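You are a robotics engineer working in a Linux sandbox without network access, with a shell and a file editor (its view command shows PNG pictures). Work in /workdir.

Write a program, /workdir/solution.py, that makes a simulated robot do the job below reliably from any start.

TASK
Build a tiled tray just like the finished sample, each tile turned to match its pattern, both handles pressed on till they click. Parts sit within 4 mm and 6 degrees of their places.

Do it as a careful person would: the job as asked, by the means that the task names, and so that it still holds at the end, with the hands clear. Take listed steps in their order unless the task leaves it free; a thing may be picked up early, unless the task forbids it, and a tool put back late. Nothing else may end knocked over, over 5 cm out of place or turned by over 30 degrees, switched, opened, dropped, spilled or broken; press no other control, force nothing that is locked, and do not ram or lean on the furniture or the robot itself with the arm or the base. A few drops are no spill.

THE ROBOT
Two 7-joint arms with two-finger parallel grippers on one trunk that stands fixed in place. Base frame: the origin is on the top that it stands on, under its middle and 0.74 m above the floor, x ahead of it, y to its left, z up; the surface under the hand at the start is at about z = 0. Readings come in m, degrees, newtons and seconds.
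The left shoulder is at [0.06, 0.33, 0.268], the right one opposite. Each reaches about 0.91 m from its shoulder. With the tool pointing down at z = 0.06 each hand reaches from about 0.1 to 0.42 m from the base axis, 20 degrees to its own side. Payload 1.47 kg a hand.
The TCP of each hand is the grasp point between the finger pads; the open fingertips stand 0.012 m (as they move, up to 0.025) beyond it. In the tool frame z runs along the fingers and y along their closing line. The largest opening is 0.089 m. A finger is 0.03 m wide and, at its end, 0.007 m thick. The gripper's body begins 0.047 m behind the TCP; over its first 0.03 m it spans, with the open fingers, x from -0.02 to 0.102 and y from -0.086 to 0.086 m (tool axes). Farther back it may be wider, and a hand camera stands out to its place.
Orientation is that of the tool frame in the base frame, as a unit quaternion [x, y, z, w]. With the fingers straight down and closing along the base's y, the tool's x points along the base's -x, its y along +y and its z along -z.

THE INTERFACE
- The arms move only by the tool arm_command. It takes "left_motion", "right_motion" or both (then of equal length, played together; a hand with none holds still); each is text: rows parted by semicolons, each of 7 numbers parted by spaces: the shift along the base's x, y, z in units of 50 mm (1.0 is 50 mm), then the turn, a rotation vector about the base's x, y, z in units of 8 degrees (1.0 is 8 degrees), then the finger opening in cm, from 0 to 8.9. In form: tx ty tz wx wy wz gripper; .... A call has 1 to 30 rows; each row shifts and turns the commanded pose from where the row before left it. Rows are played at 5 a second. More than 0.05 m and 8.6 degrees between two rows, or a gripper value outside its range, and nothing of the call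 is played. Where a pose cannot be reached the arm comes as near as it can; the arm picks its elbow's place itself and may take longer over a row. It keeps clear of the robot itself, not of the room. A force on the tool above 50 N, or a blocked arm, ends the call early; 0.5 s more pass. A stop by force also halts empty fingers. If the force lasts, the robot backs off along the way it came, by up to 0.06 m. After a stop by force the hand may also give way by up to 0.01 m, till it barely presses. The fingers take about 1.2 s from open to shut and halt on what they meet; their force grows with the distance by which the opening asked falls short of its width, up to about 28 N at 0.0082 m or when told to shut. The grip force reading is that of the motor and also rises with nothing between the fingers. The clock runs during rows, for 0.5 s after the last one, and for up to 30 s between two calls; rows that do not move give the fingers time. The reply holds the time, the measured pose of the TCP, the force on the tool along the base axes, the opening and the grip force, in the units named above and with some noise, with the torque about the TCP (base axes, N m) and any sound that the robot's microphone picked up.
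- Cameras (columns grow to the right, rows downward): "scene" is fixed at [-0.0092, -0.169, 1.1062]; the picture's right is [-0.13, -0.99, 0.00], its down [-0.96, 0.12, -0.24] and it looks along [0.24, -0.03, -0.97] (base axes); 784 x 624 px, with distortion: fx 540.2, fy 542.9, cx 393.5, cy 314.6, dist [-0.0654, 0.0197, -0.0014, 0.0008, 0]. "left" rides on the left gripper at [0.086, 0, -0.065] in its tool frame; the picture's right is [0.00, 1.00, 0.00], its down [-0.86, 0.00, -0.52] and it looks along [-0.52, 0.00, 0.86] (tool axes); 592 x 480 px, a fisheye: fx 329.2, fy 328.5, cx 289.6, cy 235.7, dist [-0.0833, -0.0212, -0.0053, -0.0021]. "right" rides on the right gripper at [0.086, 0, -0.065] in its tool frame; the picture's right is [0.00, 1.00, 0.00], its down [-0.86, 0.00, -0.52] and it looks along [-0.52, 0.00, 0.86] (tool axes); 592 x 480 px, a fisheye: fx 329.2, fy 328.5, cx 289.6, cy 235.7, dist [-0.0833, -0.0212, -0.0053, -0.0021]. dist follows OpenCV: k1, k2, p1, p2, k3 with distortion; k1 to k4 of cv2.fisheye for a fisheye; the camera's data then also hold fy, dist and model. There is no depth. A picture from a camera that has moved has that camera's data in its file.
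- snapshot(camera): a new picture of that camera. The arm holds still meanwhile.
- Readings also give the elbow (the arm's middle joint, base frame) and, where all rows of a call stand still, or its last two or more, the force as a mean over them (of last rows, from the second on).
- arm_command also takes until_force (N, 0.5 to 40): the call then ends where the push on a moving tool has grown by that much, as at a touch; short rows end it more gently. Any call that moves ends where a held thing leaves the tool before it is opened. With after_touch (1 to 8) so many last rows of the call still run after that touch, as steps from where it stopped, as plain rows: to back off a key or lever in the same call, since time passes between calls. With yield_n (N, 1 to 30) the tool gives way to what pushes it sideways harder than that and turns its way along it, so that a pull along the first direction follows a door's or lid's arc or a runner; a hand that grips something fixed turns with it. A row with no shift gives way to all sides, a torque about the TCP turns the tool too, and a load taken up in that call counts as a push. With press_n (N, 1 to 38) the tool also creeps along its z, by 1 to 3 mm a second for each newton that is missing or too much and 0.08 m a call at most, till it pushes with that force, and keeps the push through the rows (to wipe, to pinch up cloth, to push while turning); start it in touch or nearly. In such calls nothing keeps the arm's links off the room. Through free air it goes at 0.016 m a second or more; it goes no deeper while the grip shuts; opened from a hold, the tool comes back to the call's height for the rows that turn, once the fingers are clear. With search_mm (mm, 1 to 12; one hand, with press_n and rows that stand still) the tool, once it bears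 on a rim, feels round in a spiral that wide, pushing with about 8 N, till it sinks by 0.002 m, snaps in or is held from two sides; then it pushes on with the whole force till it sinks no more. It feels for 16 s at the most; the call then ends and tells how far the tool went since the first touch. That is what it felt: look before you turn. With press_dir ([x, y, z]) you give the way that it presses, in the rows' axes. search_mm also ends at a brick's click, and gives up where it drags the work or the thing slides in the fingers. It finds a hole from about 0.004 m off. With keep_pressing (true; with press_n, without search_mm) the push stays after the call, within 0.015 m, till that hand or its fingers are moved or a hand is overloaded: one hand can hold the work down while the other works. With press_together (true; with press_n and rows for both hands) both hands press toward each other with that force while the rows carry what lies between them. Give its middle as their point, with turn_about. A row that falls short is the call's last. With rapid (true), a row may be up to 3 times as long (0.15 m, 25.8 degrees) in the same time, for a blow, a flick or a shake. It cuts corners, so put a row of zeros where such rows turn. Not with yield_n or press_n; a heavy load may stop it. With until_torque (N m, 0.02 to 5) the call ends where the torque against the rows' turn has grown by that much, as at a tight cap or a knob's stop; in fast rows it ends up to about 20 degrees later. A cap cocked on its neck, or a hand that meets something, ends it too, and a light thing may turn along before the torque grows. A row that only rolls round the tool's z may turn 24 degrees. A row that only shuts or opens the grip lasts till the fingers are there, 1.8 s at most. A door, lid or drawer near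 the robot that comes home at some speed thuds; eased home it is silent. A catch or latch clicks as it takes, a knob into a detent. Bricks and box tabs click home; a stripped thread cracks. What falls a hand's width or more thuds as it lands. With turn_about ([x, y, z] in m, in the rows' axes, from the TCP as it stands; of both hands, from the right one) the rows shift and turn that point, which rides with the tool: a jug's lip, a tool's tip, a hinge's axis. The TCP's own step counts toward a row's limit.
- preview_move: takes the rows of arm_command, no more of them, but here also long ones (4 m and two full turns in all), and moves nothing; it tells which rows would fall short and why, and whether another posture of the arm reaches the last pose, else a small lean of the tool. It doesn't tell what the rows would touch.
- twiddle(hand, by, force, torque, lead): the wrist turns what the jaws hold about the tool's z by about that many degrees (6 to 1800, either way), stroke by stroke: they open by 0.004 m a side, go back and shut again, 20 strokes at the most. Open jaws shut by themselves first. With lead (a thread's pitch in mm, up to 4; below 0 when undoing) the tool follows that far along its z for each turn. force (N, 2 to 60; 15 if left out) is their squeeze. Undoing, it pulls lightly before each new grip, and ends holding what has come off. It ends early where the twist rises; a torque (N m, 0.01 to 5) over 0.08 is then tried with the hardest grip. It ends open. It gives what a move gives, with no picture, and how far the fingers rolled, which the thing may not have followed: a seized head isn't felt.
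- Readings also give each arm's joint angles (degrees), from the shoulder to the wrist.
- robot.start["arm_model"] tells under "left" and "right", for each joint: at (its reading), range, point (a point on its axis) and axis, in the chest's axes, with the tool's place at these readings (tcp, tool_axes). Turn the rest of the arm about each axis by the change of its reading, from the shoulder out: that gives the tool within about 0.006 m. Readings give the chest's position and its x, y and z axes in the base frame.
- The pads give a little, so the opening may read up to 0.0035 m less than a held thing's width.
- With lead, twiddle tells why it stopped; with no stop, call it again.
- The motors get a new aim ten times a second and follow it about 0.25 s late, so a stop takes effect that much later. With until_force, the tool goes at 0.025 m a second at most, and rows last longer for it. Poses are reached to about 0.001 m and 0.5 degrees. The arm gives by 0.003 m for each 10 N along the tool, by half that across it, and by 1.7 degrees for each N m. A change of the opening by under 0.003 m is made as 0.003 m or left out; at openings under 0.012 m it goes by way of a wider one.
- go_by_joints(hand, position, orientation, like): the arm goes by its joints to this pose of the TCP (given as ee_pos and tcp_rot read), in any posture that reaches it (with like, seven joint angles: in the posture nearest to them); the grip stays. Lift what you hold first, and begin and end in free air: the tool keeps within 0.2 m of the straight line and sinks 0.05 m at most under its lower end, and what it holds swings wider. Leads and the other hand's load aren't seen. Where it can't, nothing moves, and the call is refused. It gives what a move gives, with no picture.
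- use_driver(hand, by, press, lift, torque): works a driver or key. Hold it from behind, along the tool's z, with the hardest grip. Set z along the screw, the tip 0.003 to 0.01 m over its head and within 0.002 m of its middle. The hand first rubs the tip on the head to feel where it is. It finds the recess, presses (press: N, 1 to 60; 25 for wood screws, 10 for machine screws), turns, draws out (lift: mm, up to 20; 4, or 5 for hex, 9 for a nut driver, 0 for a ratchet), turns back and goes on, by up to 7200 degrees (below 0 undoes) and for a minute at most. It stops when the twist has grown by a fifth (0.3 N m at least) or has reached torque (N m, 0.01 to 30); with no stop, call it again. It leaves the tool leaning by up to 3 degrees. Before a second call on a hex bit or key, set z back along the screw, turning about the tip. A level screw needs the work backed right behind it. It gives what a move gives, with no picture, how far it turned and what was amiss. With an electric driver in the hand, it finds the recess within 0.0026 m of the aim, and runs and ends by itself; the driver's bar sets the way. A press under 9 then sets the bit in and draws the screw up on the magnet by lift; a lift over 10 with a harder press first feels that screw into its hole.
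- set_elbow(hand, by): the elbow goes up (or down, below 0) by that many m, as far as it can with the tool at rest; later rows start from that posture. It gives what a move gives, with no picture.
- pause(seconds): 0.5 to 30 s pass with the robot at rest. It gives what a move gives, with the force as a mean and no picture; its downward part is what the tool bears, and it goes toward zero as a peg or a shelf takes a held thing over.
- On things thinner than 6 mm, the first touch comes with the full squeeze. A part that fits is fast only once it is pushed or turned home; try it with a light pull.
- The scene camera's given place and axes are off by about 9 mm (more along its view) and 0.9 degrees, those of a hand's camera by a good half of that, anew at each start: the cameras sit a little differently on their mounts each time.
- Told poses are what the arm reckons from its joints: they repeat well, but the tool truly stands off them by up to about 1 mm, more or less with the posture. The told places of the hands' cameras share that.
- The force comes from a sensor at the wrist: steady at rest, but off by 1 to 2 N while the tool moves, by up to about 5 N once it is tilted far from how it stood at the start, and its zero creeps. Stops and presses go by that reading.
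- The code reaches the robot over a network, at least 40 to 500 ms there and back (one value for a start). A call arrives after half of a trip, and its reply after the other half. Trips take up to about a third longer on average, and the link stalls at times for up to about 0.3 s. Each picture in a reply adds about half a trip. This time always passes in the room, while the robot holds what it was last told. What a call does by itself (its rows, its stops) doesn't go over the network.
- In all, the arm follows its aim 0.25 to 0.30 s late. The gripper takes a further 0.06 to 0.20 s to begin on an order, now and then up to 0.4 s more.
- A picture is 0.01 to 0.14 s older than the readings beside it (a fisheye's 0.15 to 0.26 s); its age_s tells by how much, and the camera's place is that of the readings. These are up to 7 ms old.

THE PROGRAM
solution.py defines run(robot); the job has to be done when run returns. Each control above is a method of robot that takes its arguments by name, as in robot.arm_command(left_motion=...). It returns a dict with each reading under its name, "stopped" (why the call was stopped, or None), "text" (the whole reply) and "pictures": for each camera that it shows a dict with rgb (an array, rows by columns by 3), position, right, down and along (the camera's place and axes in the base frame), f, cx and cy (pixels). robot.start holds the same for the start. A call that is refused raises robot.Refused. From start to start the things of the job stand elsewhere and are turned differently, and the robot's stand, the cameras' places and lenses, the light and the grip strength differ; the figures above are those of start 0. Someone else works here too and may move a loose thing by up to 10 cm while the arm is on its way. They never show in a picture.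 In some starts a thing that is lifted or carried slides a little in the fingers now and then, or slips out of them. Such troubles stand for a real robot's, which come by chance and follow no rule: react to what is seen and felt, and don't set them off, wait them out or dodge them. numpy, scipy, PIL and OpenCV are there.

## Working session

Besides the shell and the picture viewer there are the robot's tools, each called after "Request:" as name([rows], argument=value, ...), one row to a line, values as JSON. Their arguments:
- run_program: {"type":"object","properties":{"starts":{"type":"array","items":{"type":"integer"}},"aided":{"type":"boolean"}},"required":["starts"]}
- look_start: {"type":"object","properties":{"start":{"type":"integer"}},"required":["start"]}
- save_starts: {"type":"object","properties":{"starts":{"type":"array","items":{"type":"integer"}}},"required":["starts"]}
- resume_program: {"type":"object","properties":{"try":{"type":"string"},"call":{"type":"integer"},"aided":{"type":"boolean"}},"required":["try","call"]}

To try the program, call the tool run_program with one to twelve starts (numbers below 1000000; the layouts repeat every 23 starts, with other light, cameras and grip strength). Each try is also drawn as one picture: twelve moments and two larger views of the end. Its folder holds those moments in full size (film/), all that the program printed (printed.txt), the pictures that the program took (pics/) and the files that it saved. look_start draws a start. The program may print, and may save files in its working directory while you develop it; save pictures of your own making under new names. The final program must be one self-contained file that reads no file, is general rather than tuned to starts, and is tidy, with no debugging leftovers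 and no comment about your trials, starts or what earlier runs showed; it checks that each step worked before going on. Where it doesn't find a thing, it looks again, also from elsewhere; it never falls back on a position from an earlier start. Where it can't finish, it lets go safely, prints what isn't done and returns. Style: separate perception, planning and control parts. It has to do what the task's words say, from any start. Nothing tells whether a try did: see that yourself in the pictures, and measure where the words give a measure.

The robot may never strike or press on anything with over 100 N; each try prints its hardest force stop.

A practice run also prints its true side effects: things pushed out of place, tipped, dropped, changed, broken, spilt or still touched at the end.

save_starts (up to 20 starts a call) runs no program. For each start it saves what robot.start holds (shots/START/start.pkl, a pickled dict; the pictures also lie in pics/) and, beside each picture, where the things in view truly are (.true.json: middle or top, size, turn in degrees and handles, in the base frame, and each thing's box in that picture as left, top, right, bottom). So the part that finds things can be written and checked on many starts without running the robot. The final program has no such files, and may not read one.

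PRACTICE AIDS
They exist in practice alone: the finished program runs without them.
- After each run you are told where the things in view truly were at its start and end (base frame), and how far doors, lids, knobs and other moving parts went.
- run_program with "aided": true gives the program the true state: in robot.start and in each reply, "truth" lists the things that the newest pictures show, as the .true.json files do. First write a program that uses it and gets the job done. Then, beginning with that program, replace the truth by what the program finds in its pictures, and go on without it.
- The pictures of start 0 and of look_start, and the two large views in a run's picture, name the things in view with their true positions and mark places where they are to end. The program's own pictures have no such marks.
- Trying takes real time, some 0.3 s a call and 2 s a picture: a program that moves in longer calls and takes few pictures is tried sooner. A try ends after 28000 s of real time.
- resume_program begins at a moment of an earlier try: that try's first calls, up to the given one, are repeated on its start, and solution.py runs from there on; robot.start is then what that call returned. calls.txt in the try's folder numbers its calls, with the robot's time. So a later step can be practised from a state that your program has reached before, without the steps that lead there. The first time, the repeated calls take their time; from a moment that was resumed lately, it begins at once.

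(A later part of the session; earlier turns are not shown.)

```bash
cd /workdir; cat src/a_base.py src/b_parts.py
```

```text
"""Builds the tiled tray: long rails, twelve tiles, short rails, two handles.

The file has five parts: geometry, what is known of the parts, perception, planning and control.
Lengths are in metres and angles in radians unless a name says otherwise. Poses are 4 x 4 matrices.
"""
import functools
import itertools

import cv2
import numpy as np
from numpy.linalg import inv as inverse
from scipy.optimize import least_squares
from scipy.sparse.csgraph import dijkstra
from scipy.spatial.transform import Rotation

# ======================================================================================
# Geometry
# ======================================================================================

MM = 0.001
DEG = np.pi / 180
X, Y, Z = np.eye(3)


def pose(position=(0, 0, 0), rotvec=(0, 0, 0)):
    matrix = np.eye(4)
    matrix[:3, :3] = cv2.Rodrigues(np.array(rotvec, float))[0]
    matrix[:3, 3] = position
    return matrix


def shift(x=0.0, y=0.0, z=0.0):
    return pose((x, y, z))


def turn(axis, angle):
    return pose(rotvec=axis * angle)


def flat_pose(x, y, z, yaw):
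    return pose((x, y, z), (0, 0, yaw))


def apply(matrix, points):
    return np.asarray(points, float) @ matrix[:3, :3].T + matrix[:3, 3]


def rotvec_of(matrix):
    return Rotation.from_matrix(matrix[:3, :3]).as_rotvec()


def yaw_of(matrix):
    return np.arctan2(matrix[1, 0], matrix[0, 0])


def tilt_of(matrix):
    return np.arccos(np.clip(matrix[2, 2], -1, 1))


def wrap(angle, period=2 * np.pi):
    return (angle + period / 2) % period - period / 2


def norm(vectors):
    return np.linalg.norm(vectors, axis=-1)


def unit(vectors):
    return vectors / np.maximum(norm(vectors), 1e-12)[..., None]


def gap_between(a, b):
    """Distance and angle from pose a to pose b."""
    return norm(a[:3, 3] - b[:3, 3]), norm(rotvec_of(inverse(a) @ b))


def blend(a, b, share):
    """The pose that lies that share of the straight way from a to b."""
    result = pose(rotvec=share * rotvec_of(b @ inverse(a))) @ a
    result[:3, 3] = a[:3, 3] + share * (b[:3, 3] - a[:3, 3])
    return result


def tool_pose(position, yaw, pitch=0.0):
    """Tool pointing down with its camera facing along yaw; pitch turns the camera's gaze downward."""
    return pose(position, (0, 0, yaw)) @ turn(Y, pitch + np.pi)


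def grid(xs, ys, z=0.0):
    return np.stack(np.broadcast_arrays(np.asarray(xs)[:, None], np.asarray(ys)[None, :], z), -1)


def rotations(axis, angles):
    cross = np.cross(np.eye(3), axis)
    angles = np.asarray(angles)[..., None, None]
    return np.eye(3) + np.sin(angles) * cross + (1 - np.cos(angles)) * cross @ cross


def rotate(matrices, vectors):
    return (matrices @ np.asarray(vectors)[..., None])[..., 0]


def unrotate(matrices, vectors):
    return rotate(np.swapaxes(matrices, -1, -2), vectors)


def dot(a, b):
    return np.sum(a * b, -1)


def angle_about(axis, a, b):
    """The turn about an axis that takes a toward b."""
    return np.arctan2(dot(axis, np.cross(a, b)), dot(a, b) - dot(a, axis) * dot(b, axis))


def angles_giving(axis, a, b, product):
    """Both turns of a about an axis after which its dot product with b is as asked (nan if none)."""
    along = dot(a, axis) * dot(b, axis)
    with np.errstate(invalid="ignore", divide="ignore"):
        spread = np.arccos((product - along) / (norm(np.cross(axis, a)) * norm(np.cross(axis, b))))
    return angle_about(axis, a, b) + spread, angle_about(axis, a, b) - spread


def beads(radius, *corners, step=0.04):
    """Spheres (x, y, z, radius) strung along a polyline."""
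    corners = np.array(corners, float)
    lines = [np.linspace(a, b, int(norm(b - a) / step) + 1, endpoint=False) for a, b in zip(corners, corners[1:])]
    centres = np.vstack(lines + [corners[-1:]])
    return np.c_[centres, np.full(len(centres), radius)]


def moved_spheres(matrix, spheres):
    return np.c_[apply(matrix, spheres[:, :3]), spheres[:, 3]]


class Solid:
    """A convex prism: a counter-clockwise outline in the xy plane of a frame, drawn out along its z."""

    def __init__(self, frame, outline, length):
        outline = np.array(outline, float)
        count = len(outline)
        low, high = (apply(frame, np.c_[outline, np.full(count, z)]) for z in (-length / 2, length / 2))
        this, after = np.arange(count), np.roll(np.arange(count), -1)
        self.frame, self.half = frame, np.append(abs(outline).max(0), length / 2)
        self.corners = np.vstack([low, high])
        self.normals = np.vstack([unit(np.cross(low[after] - low, frame[:3, 2])), -frame[:3, 2], frame[:3, 2]])
        self.offsets = dot(self.normals, np.vstack([low, low[:1], high[:1]]))
        self.edges = np.stack([np.vstack([low[after], low, high]), np.vstack([high[after], low[after], high[after]])], 1)
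        self.faces = np.c_[np.tile(this, 3), np.r_[after, np.full(count, count), np.full(count, count + 1)]]

    def outline(self, eye):
        """The edges that bound the solid as seen from an eye, and the outward normals of their planes of sight."""
        facing = self.normals @ eye > self.offsets
        edges = self.edges[facing[self.faces[:, 0]] != facing[self.faces[:, 1]]]
        outward = unit(np.cross(edges[:, 0] - eye, edges[:, 1] - eye))
        return edges, outward * np.sign(outward @ (eye - self.frame[:3, 3]))[:, None]

    def overlaps(self, eye, points):
        """Whether the lines of sight through points meet the solid."""
        return ((points - eye) @ self.outline(eye)[1].T < 0).all(-1)

    def hides(self, eye, points):
        facing = self.normals @ eye > self.offsets
        behind = (points @ self.normals[facing].T < self.offsets[facing] - 0.3 * MM).all(-1)
        return behind & self.overlaps(eye, points) & facing.any()


def block(xs, ys, zs, frame=np.eye(4)):
    """A box from its extents in mm."""
    centre, size = np.mean([xs, ys, zs], 1) * MM, np.ptp([xs, ys, zs], axis=1) * MM
    return Solid(frame @ shift(*centre), np.array([(1, 1), (-1, 1), (-1, -1), (1, -1)]) * size[:2] / 2, size[2])


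def circle(x, y, radius, count=16):
    angles = np.arange(count) * 2 * np.pi / count
    return np.c_[x + radius * np.cos(angles), y + radius * np.sin(angles)]


def rod(a, b, diameter):
    """A round bar between two points with the same y, in mm."""
    a, b = np.array(a) * MM, np.array(b) * MM
    frame = pose((a + b) / 2, Y * np.arctan2(b[0] - a[0], b[2] - a[2]))
    return Solid(frame, circle(0, 0, 1.01 * diameter * MM / 2), norm(b - a))


def box_gaps(points, frames, halves):
    """Signed distances from points [..., 3] to boxes: [..., boxes]."""
    axes = frames[:, :3, :3]
    local = (points @ axes.transpose(1, 0, 2).reshape(3, -1)).reshape(*points.shape[:-1], -1, 3)
    beyond = abs(local - unrotate(axes, frames[:, :3, 3])) - halves
    return norm(np.maximum(beyond, 0)) + np.minimum(beyond.max(-1), 0)


# ======================================================================================
# The parts, the finished tray, the gripper and the bench
# ======================================================================================

BLUE, GOLD, WHITE, RED = (.04, .12, .62), (.92, .66, .14), (.92, .92, .88), (.78, .16, .08)
GREEN, ORANGE, YELLOW = (.13, .42, .17), (.88, .45, .08), (.95, .80, .22)


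def petal(x, y, degrees, start, end, half_width):
    outline = [(start + (end - start) * s, half_width * w)
               for s, w in ((0, 0), (.53, 1), (.84, .85), (1, 0), (.84, -.85), (.53, -1))]
    return np.array(outline) @ rotations(Z, degrees * DEG)[:2, :2].T + (x, y)


def stripe(x0, x1, y0=-30, y1=30):
    return np.array([(x0, y0), (x1, y0), (x1, y1), (x0, y1)], float)


def corner_pattern():
    shapes = [(BLUE, stripe(-30, 30)), (GOLD, stripe(13.4, 16.5, -30, 16.5)), (GOLD, stripe(-30, 16.5, 13.4, 16.5))]
    for degrees in (192.75, 225, 257.25):
        shapes += [(WHITE, petal(13, 13, degrees, 5.4, 39, 5.8)), (GOLD, petal(13, 13, degrees, 14.9, 30.8, 2.5))]
    return shapes + [(RED, circle(12.5, 12.5, 6, 48))]


def border_pattern():
    shapes = [(WHITE, stripe(-30, 30)), (GOLD, stripe(13.3, 30)), (BLUE, stripe(16.55, 30)),
              (GREEN, stripe(-11, 9.9, -.42, .42))]
    shapes += [(GREEN, petal(9.9, 0, 180 + degrees, 3.4, 24.75, 3.75)) for degrees in (-66, -33, 33, 66)]
    shapes += [(RED, circle(-14.05 + y, -x, 2.87, 48)) for x, y in circle(0, 0, 4.48, 5)]
    return shapes + [(GOLD, circle(-14.05, 0, 2.47, 48))]


def flower_pattern():
    shapes = [(WHITE, stripe(-30, 30)), (YELLOW, circle(25.2, 0, 49, 96)), (ORANGE, petal(25.2, 0, 180, 8.4, 44.2, 5.3))]
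    for degrees, length, half_width in ((25, 38, 4.7), (50, 28.9, 3.8), (75, 25.9, 3.6)):
        shapes += [(ORANGE, petal(25.2, 0, 180 + side * degrees, 8.4, length, half_width)) for side in (1, -1)]
    return shapes + [(colour, circle(25.2, 0, radius, 48)) for colour, radius in ((BLUE, 13), (WHITE, 7.8), (RED, 4.1))]


def painted(shapes):
    """A tile's face at two pixels a millimetre, indexed [x, y]."""
    face = np.zeros((500, 500, 3), np.float32)
    for colour, outline in shapes:
        cv2.fillPoly(face, [np.round(((outline[:, ::-1] + 25) * 10 - 0.5) * 16).astype(np.int32)], colour, shift=4)
    return cv2.resize(face, (100, 100), interpolation=cv2.INTER_AREA)


class Kind:
    """The shape and look of a sort of part, in its own frame: x along it, z up as it sits in the tray."""

    def __init__(self, name, colour, plain, shiny=(), face=None):
        self.name, self.colour, self.face = name, colour, face
        self.plain, self.solids = plain, [*plain, *shiny]
        self.corners = np.vstack([solid.corners for solid in self.solids])
        self.length, self.width, self.height = np.ptp(self.corners, axis=0)


class Part:
    def __init__(self, kind, placement):
        self.kind, self.pose = kind, placement

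    def corners(self):
        return apply(self.pose, self.kind.corners)

    def resting(self, height=0.0):
        """The same part with its lowest point at a height."""
        return Part(self.kind, shift(z=height - self.corners()[:, 2].min()) @ self.pose)


def boxes_of(parts):
    solids = [(part.pose @ solid.frame, solid.half) for part in parts for solid in part.kind.solids]
    return tuple(np.array(column) for column in zip(*solids))


def rail_kind(name, length, tongue):
    end = length / 2
    return Kind(name, "dark wood", [block((17 - end, end - 17), (-8, 8), (-10, 10)), block((-end, end), (-8, 8), tongue)])


def handle_kind():
    solids = [rod((-53, 0, 0), (53, 0, 0), 10.5)]
    for side in (1, -1):
        solids += [rod((side * x0, 0, -z0), (side * x1, 0, -z1), diameter) for x0, z0, x1, z1, diameter in (
            (51.7, -0.2, 80.6, 8.8, 10.5), (78.5, 7.5, 85, 14, 10.5), (84.5, 12, 84.5, 25, 10.5), (84.5, 24, 84.5, 40, 16))]
    return Kind("handle", "black", solids)


TILE_BLOCK = block((-25, 25), (-25, 25), (-9, 0))
CORNER, BORDER, FLOWER = TILES = [Kind(name, "glaze", [TILE_BLOCK], face=painted(shapes)) for name, shapes in (
    ("corner tile", corner_pattern()), ("border tile", border_pattern()), ("flower tile", flower_pattern()))]
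LONG_RAIL, SHORT_RAIL = RAILS = rail_kind("long rail", 235, (-10, 0)), rail_kind("short rail", 185, (0, 10))
HANDLE = handle_kind()
PIN_PLACES = [(x, y) for x in (109.5, -109.5) for y in (84.5, -84.5)]
PIN_TOP = 31 * MM
BOARD = Kind("tray bottom", "light wood", [block((-117.5, 117.5), (-92.5, 92.5), (-8, 0))],
             [rod((x, y, 0), (x, y, PIN_TOP / MM), 5) for x, y in PIN_PLACES])
TILE_ON_RACK = 17 * MM


def fingertip(opening):
    """How far the fingertips stand beyond the TCP: the fingers swing on links."""
    return np.sqrt(0.055 ** 2 - (opening / 2 - 0.009) ** 2) - 0.0293


def gripper_kind(opening):
    """The gripper in the tool frame, a little enlarged: what it hides from its camera."""
    tip, half = fingertip(opening) / MM, opening / 2 / MM
    solids = [block((-30, 44), (-46, 46), (-150, -41))]
    for side in (1, -1):
        solids += [block((-17, 17), side * np.array([half - 1.5, half + out]), (tip - back, tip - front))
                   for out, front, back in ((10, -2, 20), (14, 12, 45), (26, 34, 60), (44, 48, 90))]
    return Kind("gripper", "black", solids)


# The bench, in a frame under the middle of the tile rack's width.
RACK_X = 0.33
BENCH_TOP = np.array([(-0.1, -0.865), (0.74, 0.17)])
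RACK = Kind("rack", "light wood", [block((168, 490), (y - 16, y + 16), (0, 8)) for y in (-86, 0, 86)]
            + [block((325, 334), (-86, 86), (0, 8))])
SAMPLE = shift(0.606, -0.295, 0.1225) @ turn(Y, -55 * DEG) @ turn(Z, 90 * DEG)
FIXTURES = Kind("fixtures", "", [
    block((765, 1000), (-1200, 1500), (0, 1500)),    # back wall
    block((-600, 1000), (-1200, -890), (0, 1500)),   # side wall
    block((518, 690), (-432, -158), (0, 44)),        # the sample's stand
    block((-119, 119), (-94, 94), (-60, 21), SAMPLE),
    *(block((x - 8, x + 8), (-half, half), (20, top), SAMPLE) for x in (109.5, -109.5) for half, top in ((92, 54), (60, 66))),
    block((160, 480), (180, 500), (0, 55)),          # a board with food
    block((100, 750), (500, 1500), (0, 170)),        # a pot and more beside it
    block((560, 750), (380, 1500), (0, 300))])       # a sign
PEDESTALS = Kind("arm bases and mast", "", [rod((x, y, 0), (x, y, height), diameter) for x, y, height, diameter in (
    (60, 330, 330, 100), (60, -330, 330, 100), (0, 0, 110, 100))])
```

```bash
cd /workdir; cat src/c_see.py src/c_shape.py
```

```text
# ======================================================================================
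# Perception: pictures, tiles and the cameras' mounts
# ======================================================================================

NOMINAL_MOUNT = shift(.08625, 0, -.0647) @ turn(Y, -31.13 * DEG) @ turn(Z, 90 * DEG)
TILE_GRID = grid(np.arange(100) - 49.5, np.arange(100) - 49.5) * 0.5 * MM


class Camera:
    """What is learnt of a hand's camera: how it sits on the tool, and the colour in which it shows the bench."""

    def __init__(self):
        self.mount = NOMINAL_MOUNT
        self.white = np.ones(3, np.float32)
        self.calibrated = False


class View:
    """A picture of a hand's fisheye camera, with the pose of the tool when it was taken."""

    def __init__(self, picture, camera, position, opening):
        self.picture, self.camera, self.focal = picture, camera, picture["f"]
        self.rgb = picture["rgb"].astype(np.float32) / 255
        axes = Rotation.from_matrix(np.array([picture["right"], picture["down"], picture["along"]]).T).as_matrix()
        self.tool = shift(*position)
        self.tool[:3, :3] = axes @ NOMINAL_MOUNT[:3, :3].T
        self.gripper = Part(gripper_kind(opening), self.tool)

    @property
    def eye(self):
        return (self.tool @ self.camera.mount)[:3, 3]

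    def project(self, points, mount=None):
        local = apply(inverse(self.tool @ (self.camera.mount if mount is None else mount)), points)
        radius = norm(local[..., :2]) + 1e-12
        angle = np.minimum(np.arctan2(radius, local[..., 2]), 1.2)
        scale = angle * np.polyval([*self.picture["dist"][::-1], 1], angle ** 2) / radius
        lens = self.picture
        return local[..., :2] * scale[..., None] * (lens["f"], lens["fy"]) + (lens["cx"], lens["cy"])

    def colours_at(self, pixels):
        """Colours at a 2-D array of pixels, relative to the bench's colour."""
        rgb = cv2.remap(self.rgb, np.float32(pixels), None, cv2.INTER_LINEAR, borderMode=cv2.BORDER_REPLICATE)
        return rgb / self.camera.white

    def colours(self, points):
        return self.colours_at(self.project(points))

    def sees(self, points, others=()):
        """Whether points lie in the picture, hidden neither by the gripper nor by other parts."""
        pixels = self.project(points)
        height, width = self.rgb.shape[:2]
        seen = ((pixels > 4) & (pixels < (width - 5, height - 5))).all(-1)
        seen &= norm(pixels - (self.picture["cx"], self.picture["cy"])) < 0.87 * self.focal
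        for part in (self.gripper, *others):
            if seen.any():
                seen[seen] = ~hidden_by(part, self.eye, points[seen])
        return seen


def hidden_by(part, eye, points):
    eye, points = apply(inverse(part.pose), eye), apply(inverse(part.pose), points)
    low, high = np.minimum(points.min(0), eye), np.maximum(points.max(0), eye)
    hidden = np.zeros(len(points), bool)
    for solid in part.kind.solids:
        if (solid.corners.min(0) < high).all() and (solid.corners.max(0) > low).all():
            hidden |= solid.hides(eye, points)
    return hidden


class Doubt:
    """How far a pose may be off: standard deviations along and about the axes of a frame."""

    def __init__(self, shifts_mm, turns_degrees, frame=None):
        self.spread = np.r_[np.array(shifts_mm) * MM, np.array(turns_degrees) * DEG]
        self.frame = frame

    def frame_for(self, part):
        return flat_pose(*part.pose[:3, 3], yaw_of(part.pose)) if self.frame is None else self.frame

    def motions(self, frame, points):
        """How points move for each of the six unknowns, taken in standard deviations: [n, 6, 3]."""
        axes = frame[:3, :3].T
        turns = np.cross(axes, (points - frame[:3, 3])[:, None])
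        return np.concatenate([np.broadcast_to(axes, turns.shape), turns], 1) * self.spread[:, None]

    def change(self, frame, unknowns):
        step = unknowns * self.spread
        return frame @ pose(step[:3], step[3:]) @ inverse(frame)


def flat_doubt(shift_mm, turn_degrees):
    """For a thing that lies level at a known height."""
    return Doubt((shift_mm, shift_mm, 0.4), (0.1, 0.1, turn_degrees))


def fit_tile(view, tile, doubt, others=()):
    """Moves a tile till its pattern matches the picture. Gives the tile and how well it matches."""
    frame, start, placement, unknowns = doubt.frame_for(tile), tile.pose, tile.pose, np.zeros(6)
    for blur in (6, 4, 2.5, 1.5, 1.2, 1.2):
        points = apply(placement, TILE_GRID)
        seen = np.kron(view.sees(points[2::4, 2::4], others), np.ones((4, 4), np.uint8))
        seen = cv2.erode(seen, np.ones((5, 5)), borderValue=0, iterations=2)[::2, ::2] > 0
        if seen.mean() < 0.35 or (view.eye - placement[:3, 3]) @ placement[:3, 2] < 0:
            return tile, 0.0
        pixel = norm(view.eye - placement[:3, 3]) / view.focal / (0.5 * MM)
        face = cv2.GaussianBlur(tile.kind.face, (0, 0), np.hypot(0.9 * pixel, blur), borderType=cv2.BORDER_REPLICATE)
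        shown = cv2.GaussianBlur(view.colours(points), (0, 0), blur, borderType=cv2.BORDER_REPLICATE)[::2, ::2][seen]
        points, expected = points[::2, ::2][seen], face[::2, ::2][seen]
        x, y = TILE_GRID[::2, ::2][seen][:, :2].T * 40
        shading = np.c_[x * 0 + 1, x, y, x * x, x * y, y * y]
        # Glare on the glaze veils the pattern, so its strength may vary over the tile.
        tinted = expected @ np.linalg.lstsq(np.c_[expected, shading], shown, rcond=None)[0][:3]
        terms = np.c_[expected, shading, tinted.mean(1)[:, None] * shading[:, 1:3]]
        solve = np.linalg.pinv(terms)
        tint = solve @ shown
        rest = shown - terms @ tint
        slopes = np.stack([g[::2, ::2][seen] @ tint[:3] for g in np.gradient(face, 0.5 * MM, axis=(0, 1))], 1)
        motions, sight = doubt.motions(frame, points) @ placement[:3, :3], (points - view.eye) @ placement[:3, :3]
        slides = motions[..., :2] - motions[..., 2:] * (sight[:, :2] / sight[:, 2:])[:, None]
        effects = -(slides @ slopes).reshape(len(points), -1)
        effects = (effects - terms @ (solve @ effects)).reshape(-1, 6, 3).transpose(1, 0, 2).reshape(6, -1)
        noise = 40 * rest.var() + 1e-6
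        unknowns += np.linalg.solve(effects @ effects.T / noise + np.eye(6), effects @ rest.ravel() / noise - unknowns)
        placement = doubt.change(frame, unknowns) @ start
    return Part(tile.kind, placement), likeness(shown, expected, shading)


def likeness(shown, expected, shading):
    """The lower of the correlations in brightness and in hue, once smooth shading is taken out of both."""
    mix = np.array([[.33, .33, .33], [.7, -.7, 0], [.4, .4, -.8]]).T
    shown, expected = ((c - shading @ np.linalg.lstsq(shading, c, rcond=None)[0]) @ mix for c in (shown, expected))
    return min(np.sum(a * b) / np.sqrt((np.sum(a * a) + 1e-4 * len(a)) * np.sum(b * b))
               for a, b in ((shown[:, :1], expected[:, :1]), (shown[:, 1:], expected[:, 1:])))


def tile_guesses(view, centre, reach, kinds):
    """Tiles whose pattern roughly shows within reach of a point, at that point's height; the likeliest first."""
    step = 2.5 * MM
    count = int((reach + 0.03) / step)
    fine = (np.arange(-2 * count, 2 * count) + 0.5) * step / 2
    faces = [(kind, quarter, np.ascontiguousarray(np.rot90(cv2.resize(kind.face[5:-5, 5:-5], (18, 18),
              interpolation=cv2.INTER_AREA), quarter))) for kind in kinds for quarter in range(4)]
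    guesses = []
    for yaw in np.arange(0, 90, 11.25) * DEG:
        frame = flat_pose(*centre, yaw)
        plane = view.colours(apply(frame, grid(fine, fine)))
        plane = cv2.resize(plane, None, fx=0.5, fy=0.5, interpolation=cv2.INTER_AREA)
        scores = np.array([cv2.matchTemplate(plane, face, cv2.TM_CCOEFF_NORMED) for _, _, face in faces])
        best = scores.max(0)
        for i, j in np.argwhere((best > 0.45) & (best == cv2.dilate(best, np.ones((9, 9))))):
            kind, quarter, _ = faces[scores[:, i, j].argmax()]
            place = frame @ flat_pose((i + 9 - count) * step, (j + 9 - count) * step, 0, quarter * np.pi / 2)
            if norm(place[:3, 3] - centre) < reach:
                guesses.append((best[i, j], Part(kind, place)))
    return apart([tile for _, tile in sorted(guesses, key=lambda guess: -guess[0])], 0.015)


def apart(parts, distance):
    """The parts that keep a distance from all kept before them."""
    kept = []
    for part in parts:
        if all(norm(part.pose[:2, 3] - other.pose[:2, 3]) > distance for other in kept):
            kept.append(part)
    return kept


GOOD_TILE_MATCH = 0.78


def find_tiles(view, centre, reach, kinds=TILES, doubt=flat_doubt(5, 10), others=()):
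    fits = [fit_tile(view, guess, doubt, others) for guess in tile_guesses(view, centre, reach, kinds)]
    return apart([tile for tile, match in sorted(fits, key=lambda fit: -fit[1]) if match > GOOD_TILE_MATCH], 0.04)


def calibrate(camera, views, centre):
    """Finds the mount for which the tiles about a point lie in the same places in all views. Tells whether it is sure."""
    sightings = []
    for view in views:
        sightings += [(view, tile) for tile in find_tiles(view, centre, 0.2)]
    for _ in range(2):
        if len(sightings) < 12:
            return False
        tiles = apart([tile for _, tile in sightings], 0.04)
        places = np.array([tile.pose[:3, 3] for tile in tiles])
        owners = [norm(places - tile.pose[:3, 3]).argmin() for _, tile in sightings]
        pixels = [view.project(tile.pose[:3, 3]) for view, tile in sightings]

        def mount_of(unknowns):
            return NOMINAL_MOUNT @ pose(unknowns[:3], unknowns[3:6])

        def misses(unknowns):
            mount = mount_of(unknowns)
            points = np.c_[unknowns[7:].reshape(-1, 2), np.full(len(tiles), TILE_ON_RACK + unknowns[6])]
            seen = {view: view.project(points, mount) for view in views}
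            errors = [seen[view][owner] - pixel for (view, _), owner, pixel in zip(sightings, owners, pixels)]
            return np.r_[np.ravel(errors), unknowns[:7] / np.array([.02, .02, .02, .04, .04, .04, .001])]

        found = least_squares(misses, np.r_[np.zeros(7), places[:, :2].ravel()], x_scale=MM, loss="soft_l1", f_scale=0.4)
        camera.mount = mount_of(found.x)
        errors = norm(found.fun[:-7].reshape(-1, 2))
        places[:, :2], places[:, 2] = found.x[7:].reshape(-1, 2), TILE_ON_RACK
        fits = [(view, *fit_tile(view, Part(tile.kind, flat_pose(*places[owner], yaw_of(tile.pose))), flat_doubt(2, 3)))
                for (view, tile), owner, error in zip(sightings, owners, errors) if error < 3]
        sightings = [(view, tile) for view, tile, match in fits if match > GOOD_TILE_MATCH]
    turn_doubt = 0.5 * np.sqrt(np.diag(np.linalg.pinv(found.jac.T @ found.jac))[3:6].max())
    return len(sightings) >= 12 and np.median(errors) < 0.8 and turn_doubt < 0.1 * DEG


def bench_colour(views):
    """The commonest bright colour of the bench's top."""
    samples = []
    for view in views:
        points = grid(np.arange(0.1, 0.72, 0.01), view.eye[1] + np.arange(-0.3, 0.3, 0.01))
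        samples.append((view.colours(points) * view.camera.white)[view.sees(points)])
    samples = np.vstack(samples)
    return np.median(samples[samples.sum(1) > np.quantile(samples.sum(1), 0.45)], axis=0)


# ======================================================================================
# Perception: wooden parts and handles, by their outlines
# ======================================================================================

def colour_level(colour, rgb):
    """Rises by about 1 from the bench into a part of that colour, and is above 0 only within one."""
    redness = np.log((rgb[..., 0] + 0.03) / (rgb[..., 1] + 0.03))
    if colour == "black":
        return np.minimum(np.log(0.36 / (rgb.max(-1) + 0.03)) / 0.6, (0.45 - redness) / 0.12)
    return np.minimum((redness - (0.3 if colour == "dark wood" else 0.12)) / 0.16, 2.2)


def outline_points(view, part, fellows, others):
    """Points on a part's outline that a view shows against something unlike it; its fellows move with it.

    Gives them with their outward normals, with whether the bare bench shows beside them, and with whether
    it would show on both sides if the part and its fellows were not there.
    """
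    eye = apply(inverse(part.pose), view.eye)
    edges, normals = (np.concatenate(found) for found in zip(*(solid.outline(eye) for solid in part.kind.plain)))
    spans = norm(unit(edges[:, 0] - eye) - unit(edges[:, 1] - eye)) * view.focal
    counts = np.ceil((spans - 2.5) / 6).astype(int)
    shares = np.array([(step + 0.5) / count for count in counts for step in range(count)])[:, None]
    edges, normals = np.repeat(edges, counts, 0), np.repeat(normals, counts, 0) @ part.pose[:3, :3].T
    points = apply(part.pose, edges[:, 0] + shares * (edges[:, 1] - edges[:, 0]))
    beside, within = (points + normals * pixels * norm(points - view.eye)[:, None] / view.focal for pixels in (2.5, -3))
    ground, under = (view.eye + (spots - view.eye) * (view.eye[2] + 3 * MM) / np.maximum(view.eye[2] - spots[:, 2:], 0.01)
                     for spots in (beside, within))
    rest = [other for other in fellows + others if other is not part]
    keep = view.sees(beside, rest) & view.sees(ground, [part] + [o for o in rest if o.kind.colour == part.kind.colour])
    on_bench = view.sees(ground[keep], rest)
    return points[keep], normals[keep], on_bench, on_bench & view.sees(under[keep], others)


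class Profiles:
    """The pictures across the expected outlines of some parts, from inside to outside.

    Offsets count in pixels, or in strides of a given length where the pixels are finer.
    """

    def __init__(self, views, parts, others, doubt, frame, reach, stride):
        self.offsets = np.arange(-2 * reach - 9, 2 * reach + 10) / 2
        outlines = [(view, part, *outline_points(view, part, parts, others)) for view in views for part in parts]
        rows = [self._sample(*outline, doubt, frame, stride) for outline in outlines if len(outline[2])]
        self.count = sum(len(row[0]) for row in rows)
        if rows:
            self.effects, self.steps, self.slopes, self.noise, self.weights = (np.concatenate(column) for column in zip(*rows))

    def _sample(self, view, part, points, normals, on_bench, telling, doubt, frame, stride):
        pixels = view.project(points)
        along = unit(view.project(points + 0.1 * MM * np.cross(normals, unit(points - view.eye))) - pixels)
        across = along[:, ::-1] * (1, -1)
        gain = dot(view.project(points + 0.1 * MM * normals) - pixels, across) / (0.1 * MM)
        strides = np.sign(gain) * np.maximum(abs(gain) * stride, 1)
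        across, gain = across * strides[:, None], gain / strides
        lines = pixels[:, None] + self.offsets[:, None] * across[:, None]
        rgb = np.mean([view.colours_at(lines + aside * along[:, None]) for aside in (-1.2, 0, 1.2)], 0)
        level = colour_level(part.kind.colour, rgb)
        if part.kind in RAILS:      # with a sheen on it, dark wood is as pale as light wood
            level[on_bench] = colour_level("light wood", rgb)[on_bench]
        inside, outside = np.roll(level, 4, 1), np.roll(level, -4, 1)
        steps = np.clip(inside - outside, 0, 1) * np.clip(1 + 2 * np.maximum(inside, np.roll(level, 9, 1)), 0, 1)
        steps[:, :9] = steps[:, -4:] = 0
        effects = dot(doubt.motions(frame, points), normals[:, None]) * gain[:, None]
        noise = np.where(normals[:, 2] < -0.05, 2.0, 0.5)   # an edge that faces downward borders on its own shadow
        return effects, steps, norm(np.gradient(rgb ** 2.2, axis=1)), noise, np.where(telling, 1, 0.15)

    def search(self, unknowns, scale):
        """The change of the unknowns, among random ones, that puts most of the outline on a step in colour."""
        tries = np.random.default_rng(0).normal(size=(2500, 6)) * scale * np.linspace(0, 1.6, 2500)[:, None] ** 0.5
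        blur = 0.5 + 0.15 * scale * np.sqrt(np.mean(np.sum(self.effects ** 2, 1)))
        steps = cv2.GaussianBlur(self.steps * np.clip(self.slopes / 0.1, 0.1, 1), (0, 1), 2 * blur).ravel()
        width = len(self.offsets)
        columns = np.clip(np.round(2 * tries @ self.effects.T) + width // 2, 0, width - 1).astype(int)
        support = steps[columns + np.arange(self.count) * width] @ self.leverage().sum(1)
        return tries[np.argmax(support * (1 - 0.01 * np.sum((tries + unknowns) ** 2, 1)))]

    def leverage(self):
        """Each point's share in fixing each of the unknowns that matter."""
        squares = self.effects ** 2
        squares = squares[:, squares.max(0) > 0.15 * np.median(np.sort(squares.max(0))[-3:])] * self.weights[:, None]
        return squares / squares.sum(0)

    def refine(self, unknowns):
        """The change of the unknowns that puts the outline on the sharpest edges nearby."""
        evidence = self.slopes * self.steps * np.exp(-(self.offsets / 3) ** 2)
        rows, peak = np.arange(self.count), np.clip(evidence.argmax(1), 1, len(self.offsets) - 2)
        before, top, after = (self.slopes[rows, peak + k] for k in (-1, 0, 1))
        found = self.offsets[peak] + np.clip((after - before) / (4 * np.maximum(2 * top - before - after, 1e-6)), -.4, .4)
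        trust, change = self.weights * self.steps[rows, peak] * np.minimum(top / 0.06, 1) / self.noise ** 2 / 4, np.zeros(6)
        for scale in (4, 2, 1, 1):
            weights = trust / (1 + ((found - self.effects @ change) / (scale * self.noise)) ** 2)
            weighted = self.effects.T * weights
            change = np.linalg.solve(weighted @ self.effects + np.eye(6), weighted @ found - unknowns)
        return change

    def match(self):
        """The share of the outline that lies on a step in colour, for the unknown that is worst supported."""
        hits = self.steps[:, abs(self.offsets) <= 1].max(1)
        return (hits @ self.leverage()).min()


def fit_outlines(views, parts, doubt, others=()):
    """Moves some parts as one till their outlines match the pictures. Gives the change and how well they match."""
    frame, coarse = doubt.frame_for(parts[0]), 0.7 * MM
    others = [other for other in others if other not in parts]

    def fit(searches):
        unknowns = np.zeros(6)
        for scale, stride in [(scale, coarse) for scale in searches] + [(0, coarse), (0, 0), (0, 0), (None, coarse)]:
            change = doubt.change(frame, unknowns)
            moved = [Part(part.kind, change @ part.pose) for part in parts]
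            profiles = Profiles(views, moved, others, doubt, frame, int(50 * (scale or 0)) + 3, stride)
            if profiles.count < 15:
                return np.eye(4), 0.0
            if scale is None:
                return change, profiles.match()
            unknowns += profiles.search(unknowns, scale) if scale else profiles.refine(unknowns)

    near = fit(())
    if near[1] > 0.88:
        return near
    far = fit((1, 0.7, 0.25))
    return far if far[1] > near[1] + 0.03 else near


def footprint_guesses(views, model, area, others, count):
    """Where a resting part's footprint stands out in its colour, within an area of the bench; the likeliest first."""
    step, half = 3 * MM, 52
    points = grid(*(np.arange(low - half * step, high + half * step, step) for low, high in area.T), model.pose[2, 3])
    shown, seen = 0, 0.2
    for view in views:
        ground = (view.eye + (points - view.eye) * view.eye[2] / (view.eye[2] - model.pose[2, 3]))[..., :2]
        sees = cv2.resize(np.float32(view.sees(points[1::3, 1::3], others)), points.shape[1::-1])
        sees *= ((ground > area[0]) & (ground < area[1])).all(-1)
        shown = shown + sees * np.clip(0.3 + colour_level(model.kind.colour, view.colours(points)), 0, 1)
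        seen = seen + sees
    shown = np.float32(shown / seen)
    models, scores = [Part(model.kind, turn(Z, yaw) @ model.pose) for yaw in np.arange(0, 360, 4) * DEG], []
    for turned in models:
        inside = np.zeros((2 * half + 1, 2 * half + 1), np.float32)
        for solid in turned.kind.plain:
            hull = cv2.convexHull(np.int32((apply(turned.pose, solid.corners)[:, 1::-1] / step + half) * 16))
            cv2.fillConvexPoly(inside, hull, 1, shift=4)
        inside = cv2.erode(inside, np.ones((2, 2)))
        around = cv2.dilate(inside, np.ones((9, 9))) - cv2.dilate(inside, np.ones((5, 5)))
        scores.append(cv2.matchTemplate(shown, inside / inside.sum() - around / around.sum(), cv2.TM_CCORR))
    scores, points = np.array(scores), points[half:-half, half:-half]
    best = scores.max(0)
    peaks = np.argwhere((best > 0.2) & (best == cv2.dilate(best, np.ones((7, 7)))))
    return [Part(model.kind, shift(*points[i, j, :2]) @ models[scores[:, i, j].argmax()].pose)
            for i, j in sorted(peaks, key=lambda peak: -best[tuple(peak)])[:count]]


# ======================================================================================
# Perception: any loose part
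# ======================================================================================

ANY_LIE = Doubt((3, 3, 3), (4, 2.5, 2))


def rolls_of(kind):
    """The turns about its length in which a part can rest, the usual ones first."""
    return np.array((0, 95, -95) if kind is HANDLE else (0, 90, -90, 180) if kind in RAILS else (0,)) * DEG


def good_match(kind):
    return {"glaze": GOOD_TILE_MATCH, "black": 0.6}.get(kind.colour, 0.7)


def fit_part(views, part, doubt, others):
    """Moves a part till it matches the pictures. Gives a new part and how well it matches."""
    others = [other for other in others if other is not part]
    if part.kind in TILES:
        return max((fit_tile(view, part, doubt, others) for view in views), key=lambda fit: fit[1])
    change, match = fit_outlines(views, [part], doubt, others)
    return Part(part.kind, change @ part.pose), match


def levels_under(part, others):
    """The heights of the level tops that a part may rest on."""
    tops = [(other, apply(other.pose, other.kind.plain[0].corners)[:, 2].max())
            for other in others if other.kind in (RACK, BOARD, *TILES)]
    return [0.0] + [top for other, top in tops if box_gaps(np.append(part.pose[:2, 3], top), *boxes_of([other])).min() < 0.015]


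def fit_loose(views, part, others):
    """Fits a part in any lie, but takes it to rest flat where that suits the pictures as well."""
    others = [other for other in others if other is not part]
    free, match = fit_part(views, part, ANY_LIE, others)
    level = flat_pose(*free.pose[:3, 3], yaw_of(free.pose))
    flat = min((Part(part.kind, level @ turn(X, roll)).resting(height)
                for roll in rolls_of(part.kind) for height in levels_under(free, others)),
               key=lambda model: np.ptp(model.corners() - free.corners(), axis=0).max() + gap_between(model.pose, free.pose)[0])
    if abs(flat.corners() - free.corners()).max() < (5 if part.kind in TILES else 10) * MM:
        flat, flat_match = fit_part(views, flat, flat_doubt(2, 1.5), others)
        if flat_match > match - 0.1:
            return flat, flat_match
    return free, match


def find_shapes(views, kind, wanted, area, others):
    """Up to so many rails, handles or bottoms. Unusual lies are tried only if some are still missing."""
    found, rolls = [], rolls_of(kind)
    for tried, height, surety in ((rolls[:2 if kind is HANDLE else 1], 0, 0.17), (rolls, 0, 0.05), (rolls, 8 * MM, 0.05), (rolls, 0.02, 0.05)):
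        if len(found) == wanted:
            break
        fits = [fit_loose(views, guess, others + found) if height else fit_part(views, guess, flat_doubt(4, 2.5), others + found)
                for roll in tried
                for guess in footprint_guesses(views, Part(kind, turn(X, roll)).resting(height), area, others + found, 3 * wanted + 1)]
        for part, match in sorted(fits, key=lambda fit: -fit[1]):
            if match > good_match(kind) + surety and len(found) < wanted and not any(meet(part, other) for other in others + found):
                found.append(part)
    return found


def meet(a, b):
    """Whether two parts would take up the same room."""
    return any(box_gaps(one.pose[None, :3, 3], *boxes_of([other])).min() < MM for one, other in ((a, b), (b, a)))


def all_tiles(views, others):
    """The twelve tiles or as many as the pictures show, wherever they lie."""
    fits, tiles = [], []
    for view in views:
        for guess in tile_guesses(view, np.append(view.eye[:2], TILE_ON_RACK), 0.3, TILES):
            if all(norm(guess.pose[:2, 3] - tile.pose[:2, 3]) > 0.02 for tile, match in fits if match > 0.9):
                rough, match = fit_tile(view, guess, Doubt((5, 5, 4), (3, 3, 10)), others)
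                fits += [fit_loose([view], rough, others)] if match > GOOD_TILE_MATCH else []
        tiles = apart([tile for tile, match in sorted(fits, key=lambda fit: -fit[1]) if match > GOOD_TILE_MATCH], 0.03)
        if len(tiles) >= 12:
            break
    return tiles


def rack_middle(tiles):
    """The y of the middle one of the rack's three slats, from the tiles on them."""
    ys = np.array([tile.pose[1, 3] for tile in tiles])
    slats = np.round((ys - np.median(ys)) / 0.085)
    return np.median(ys - 0.085 * slats)
```

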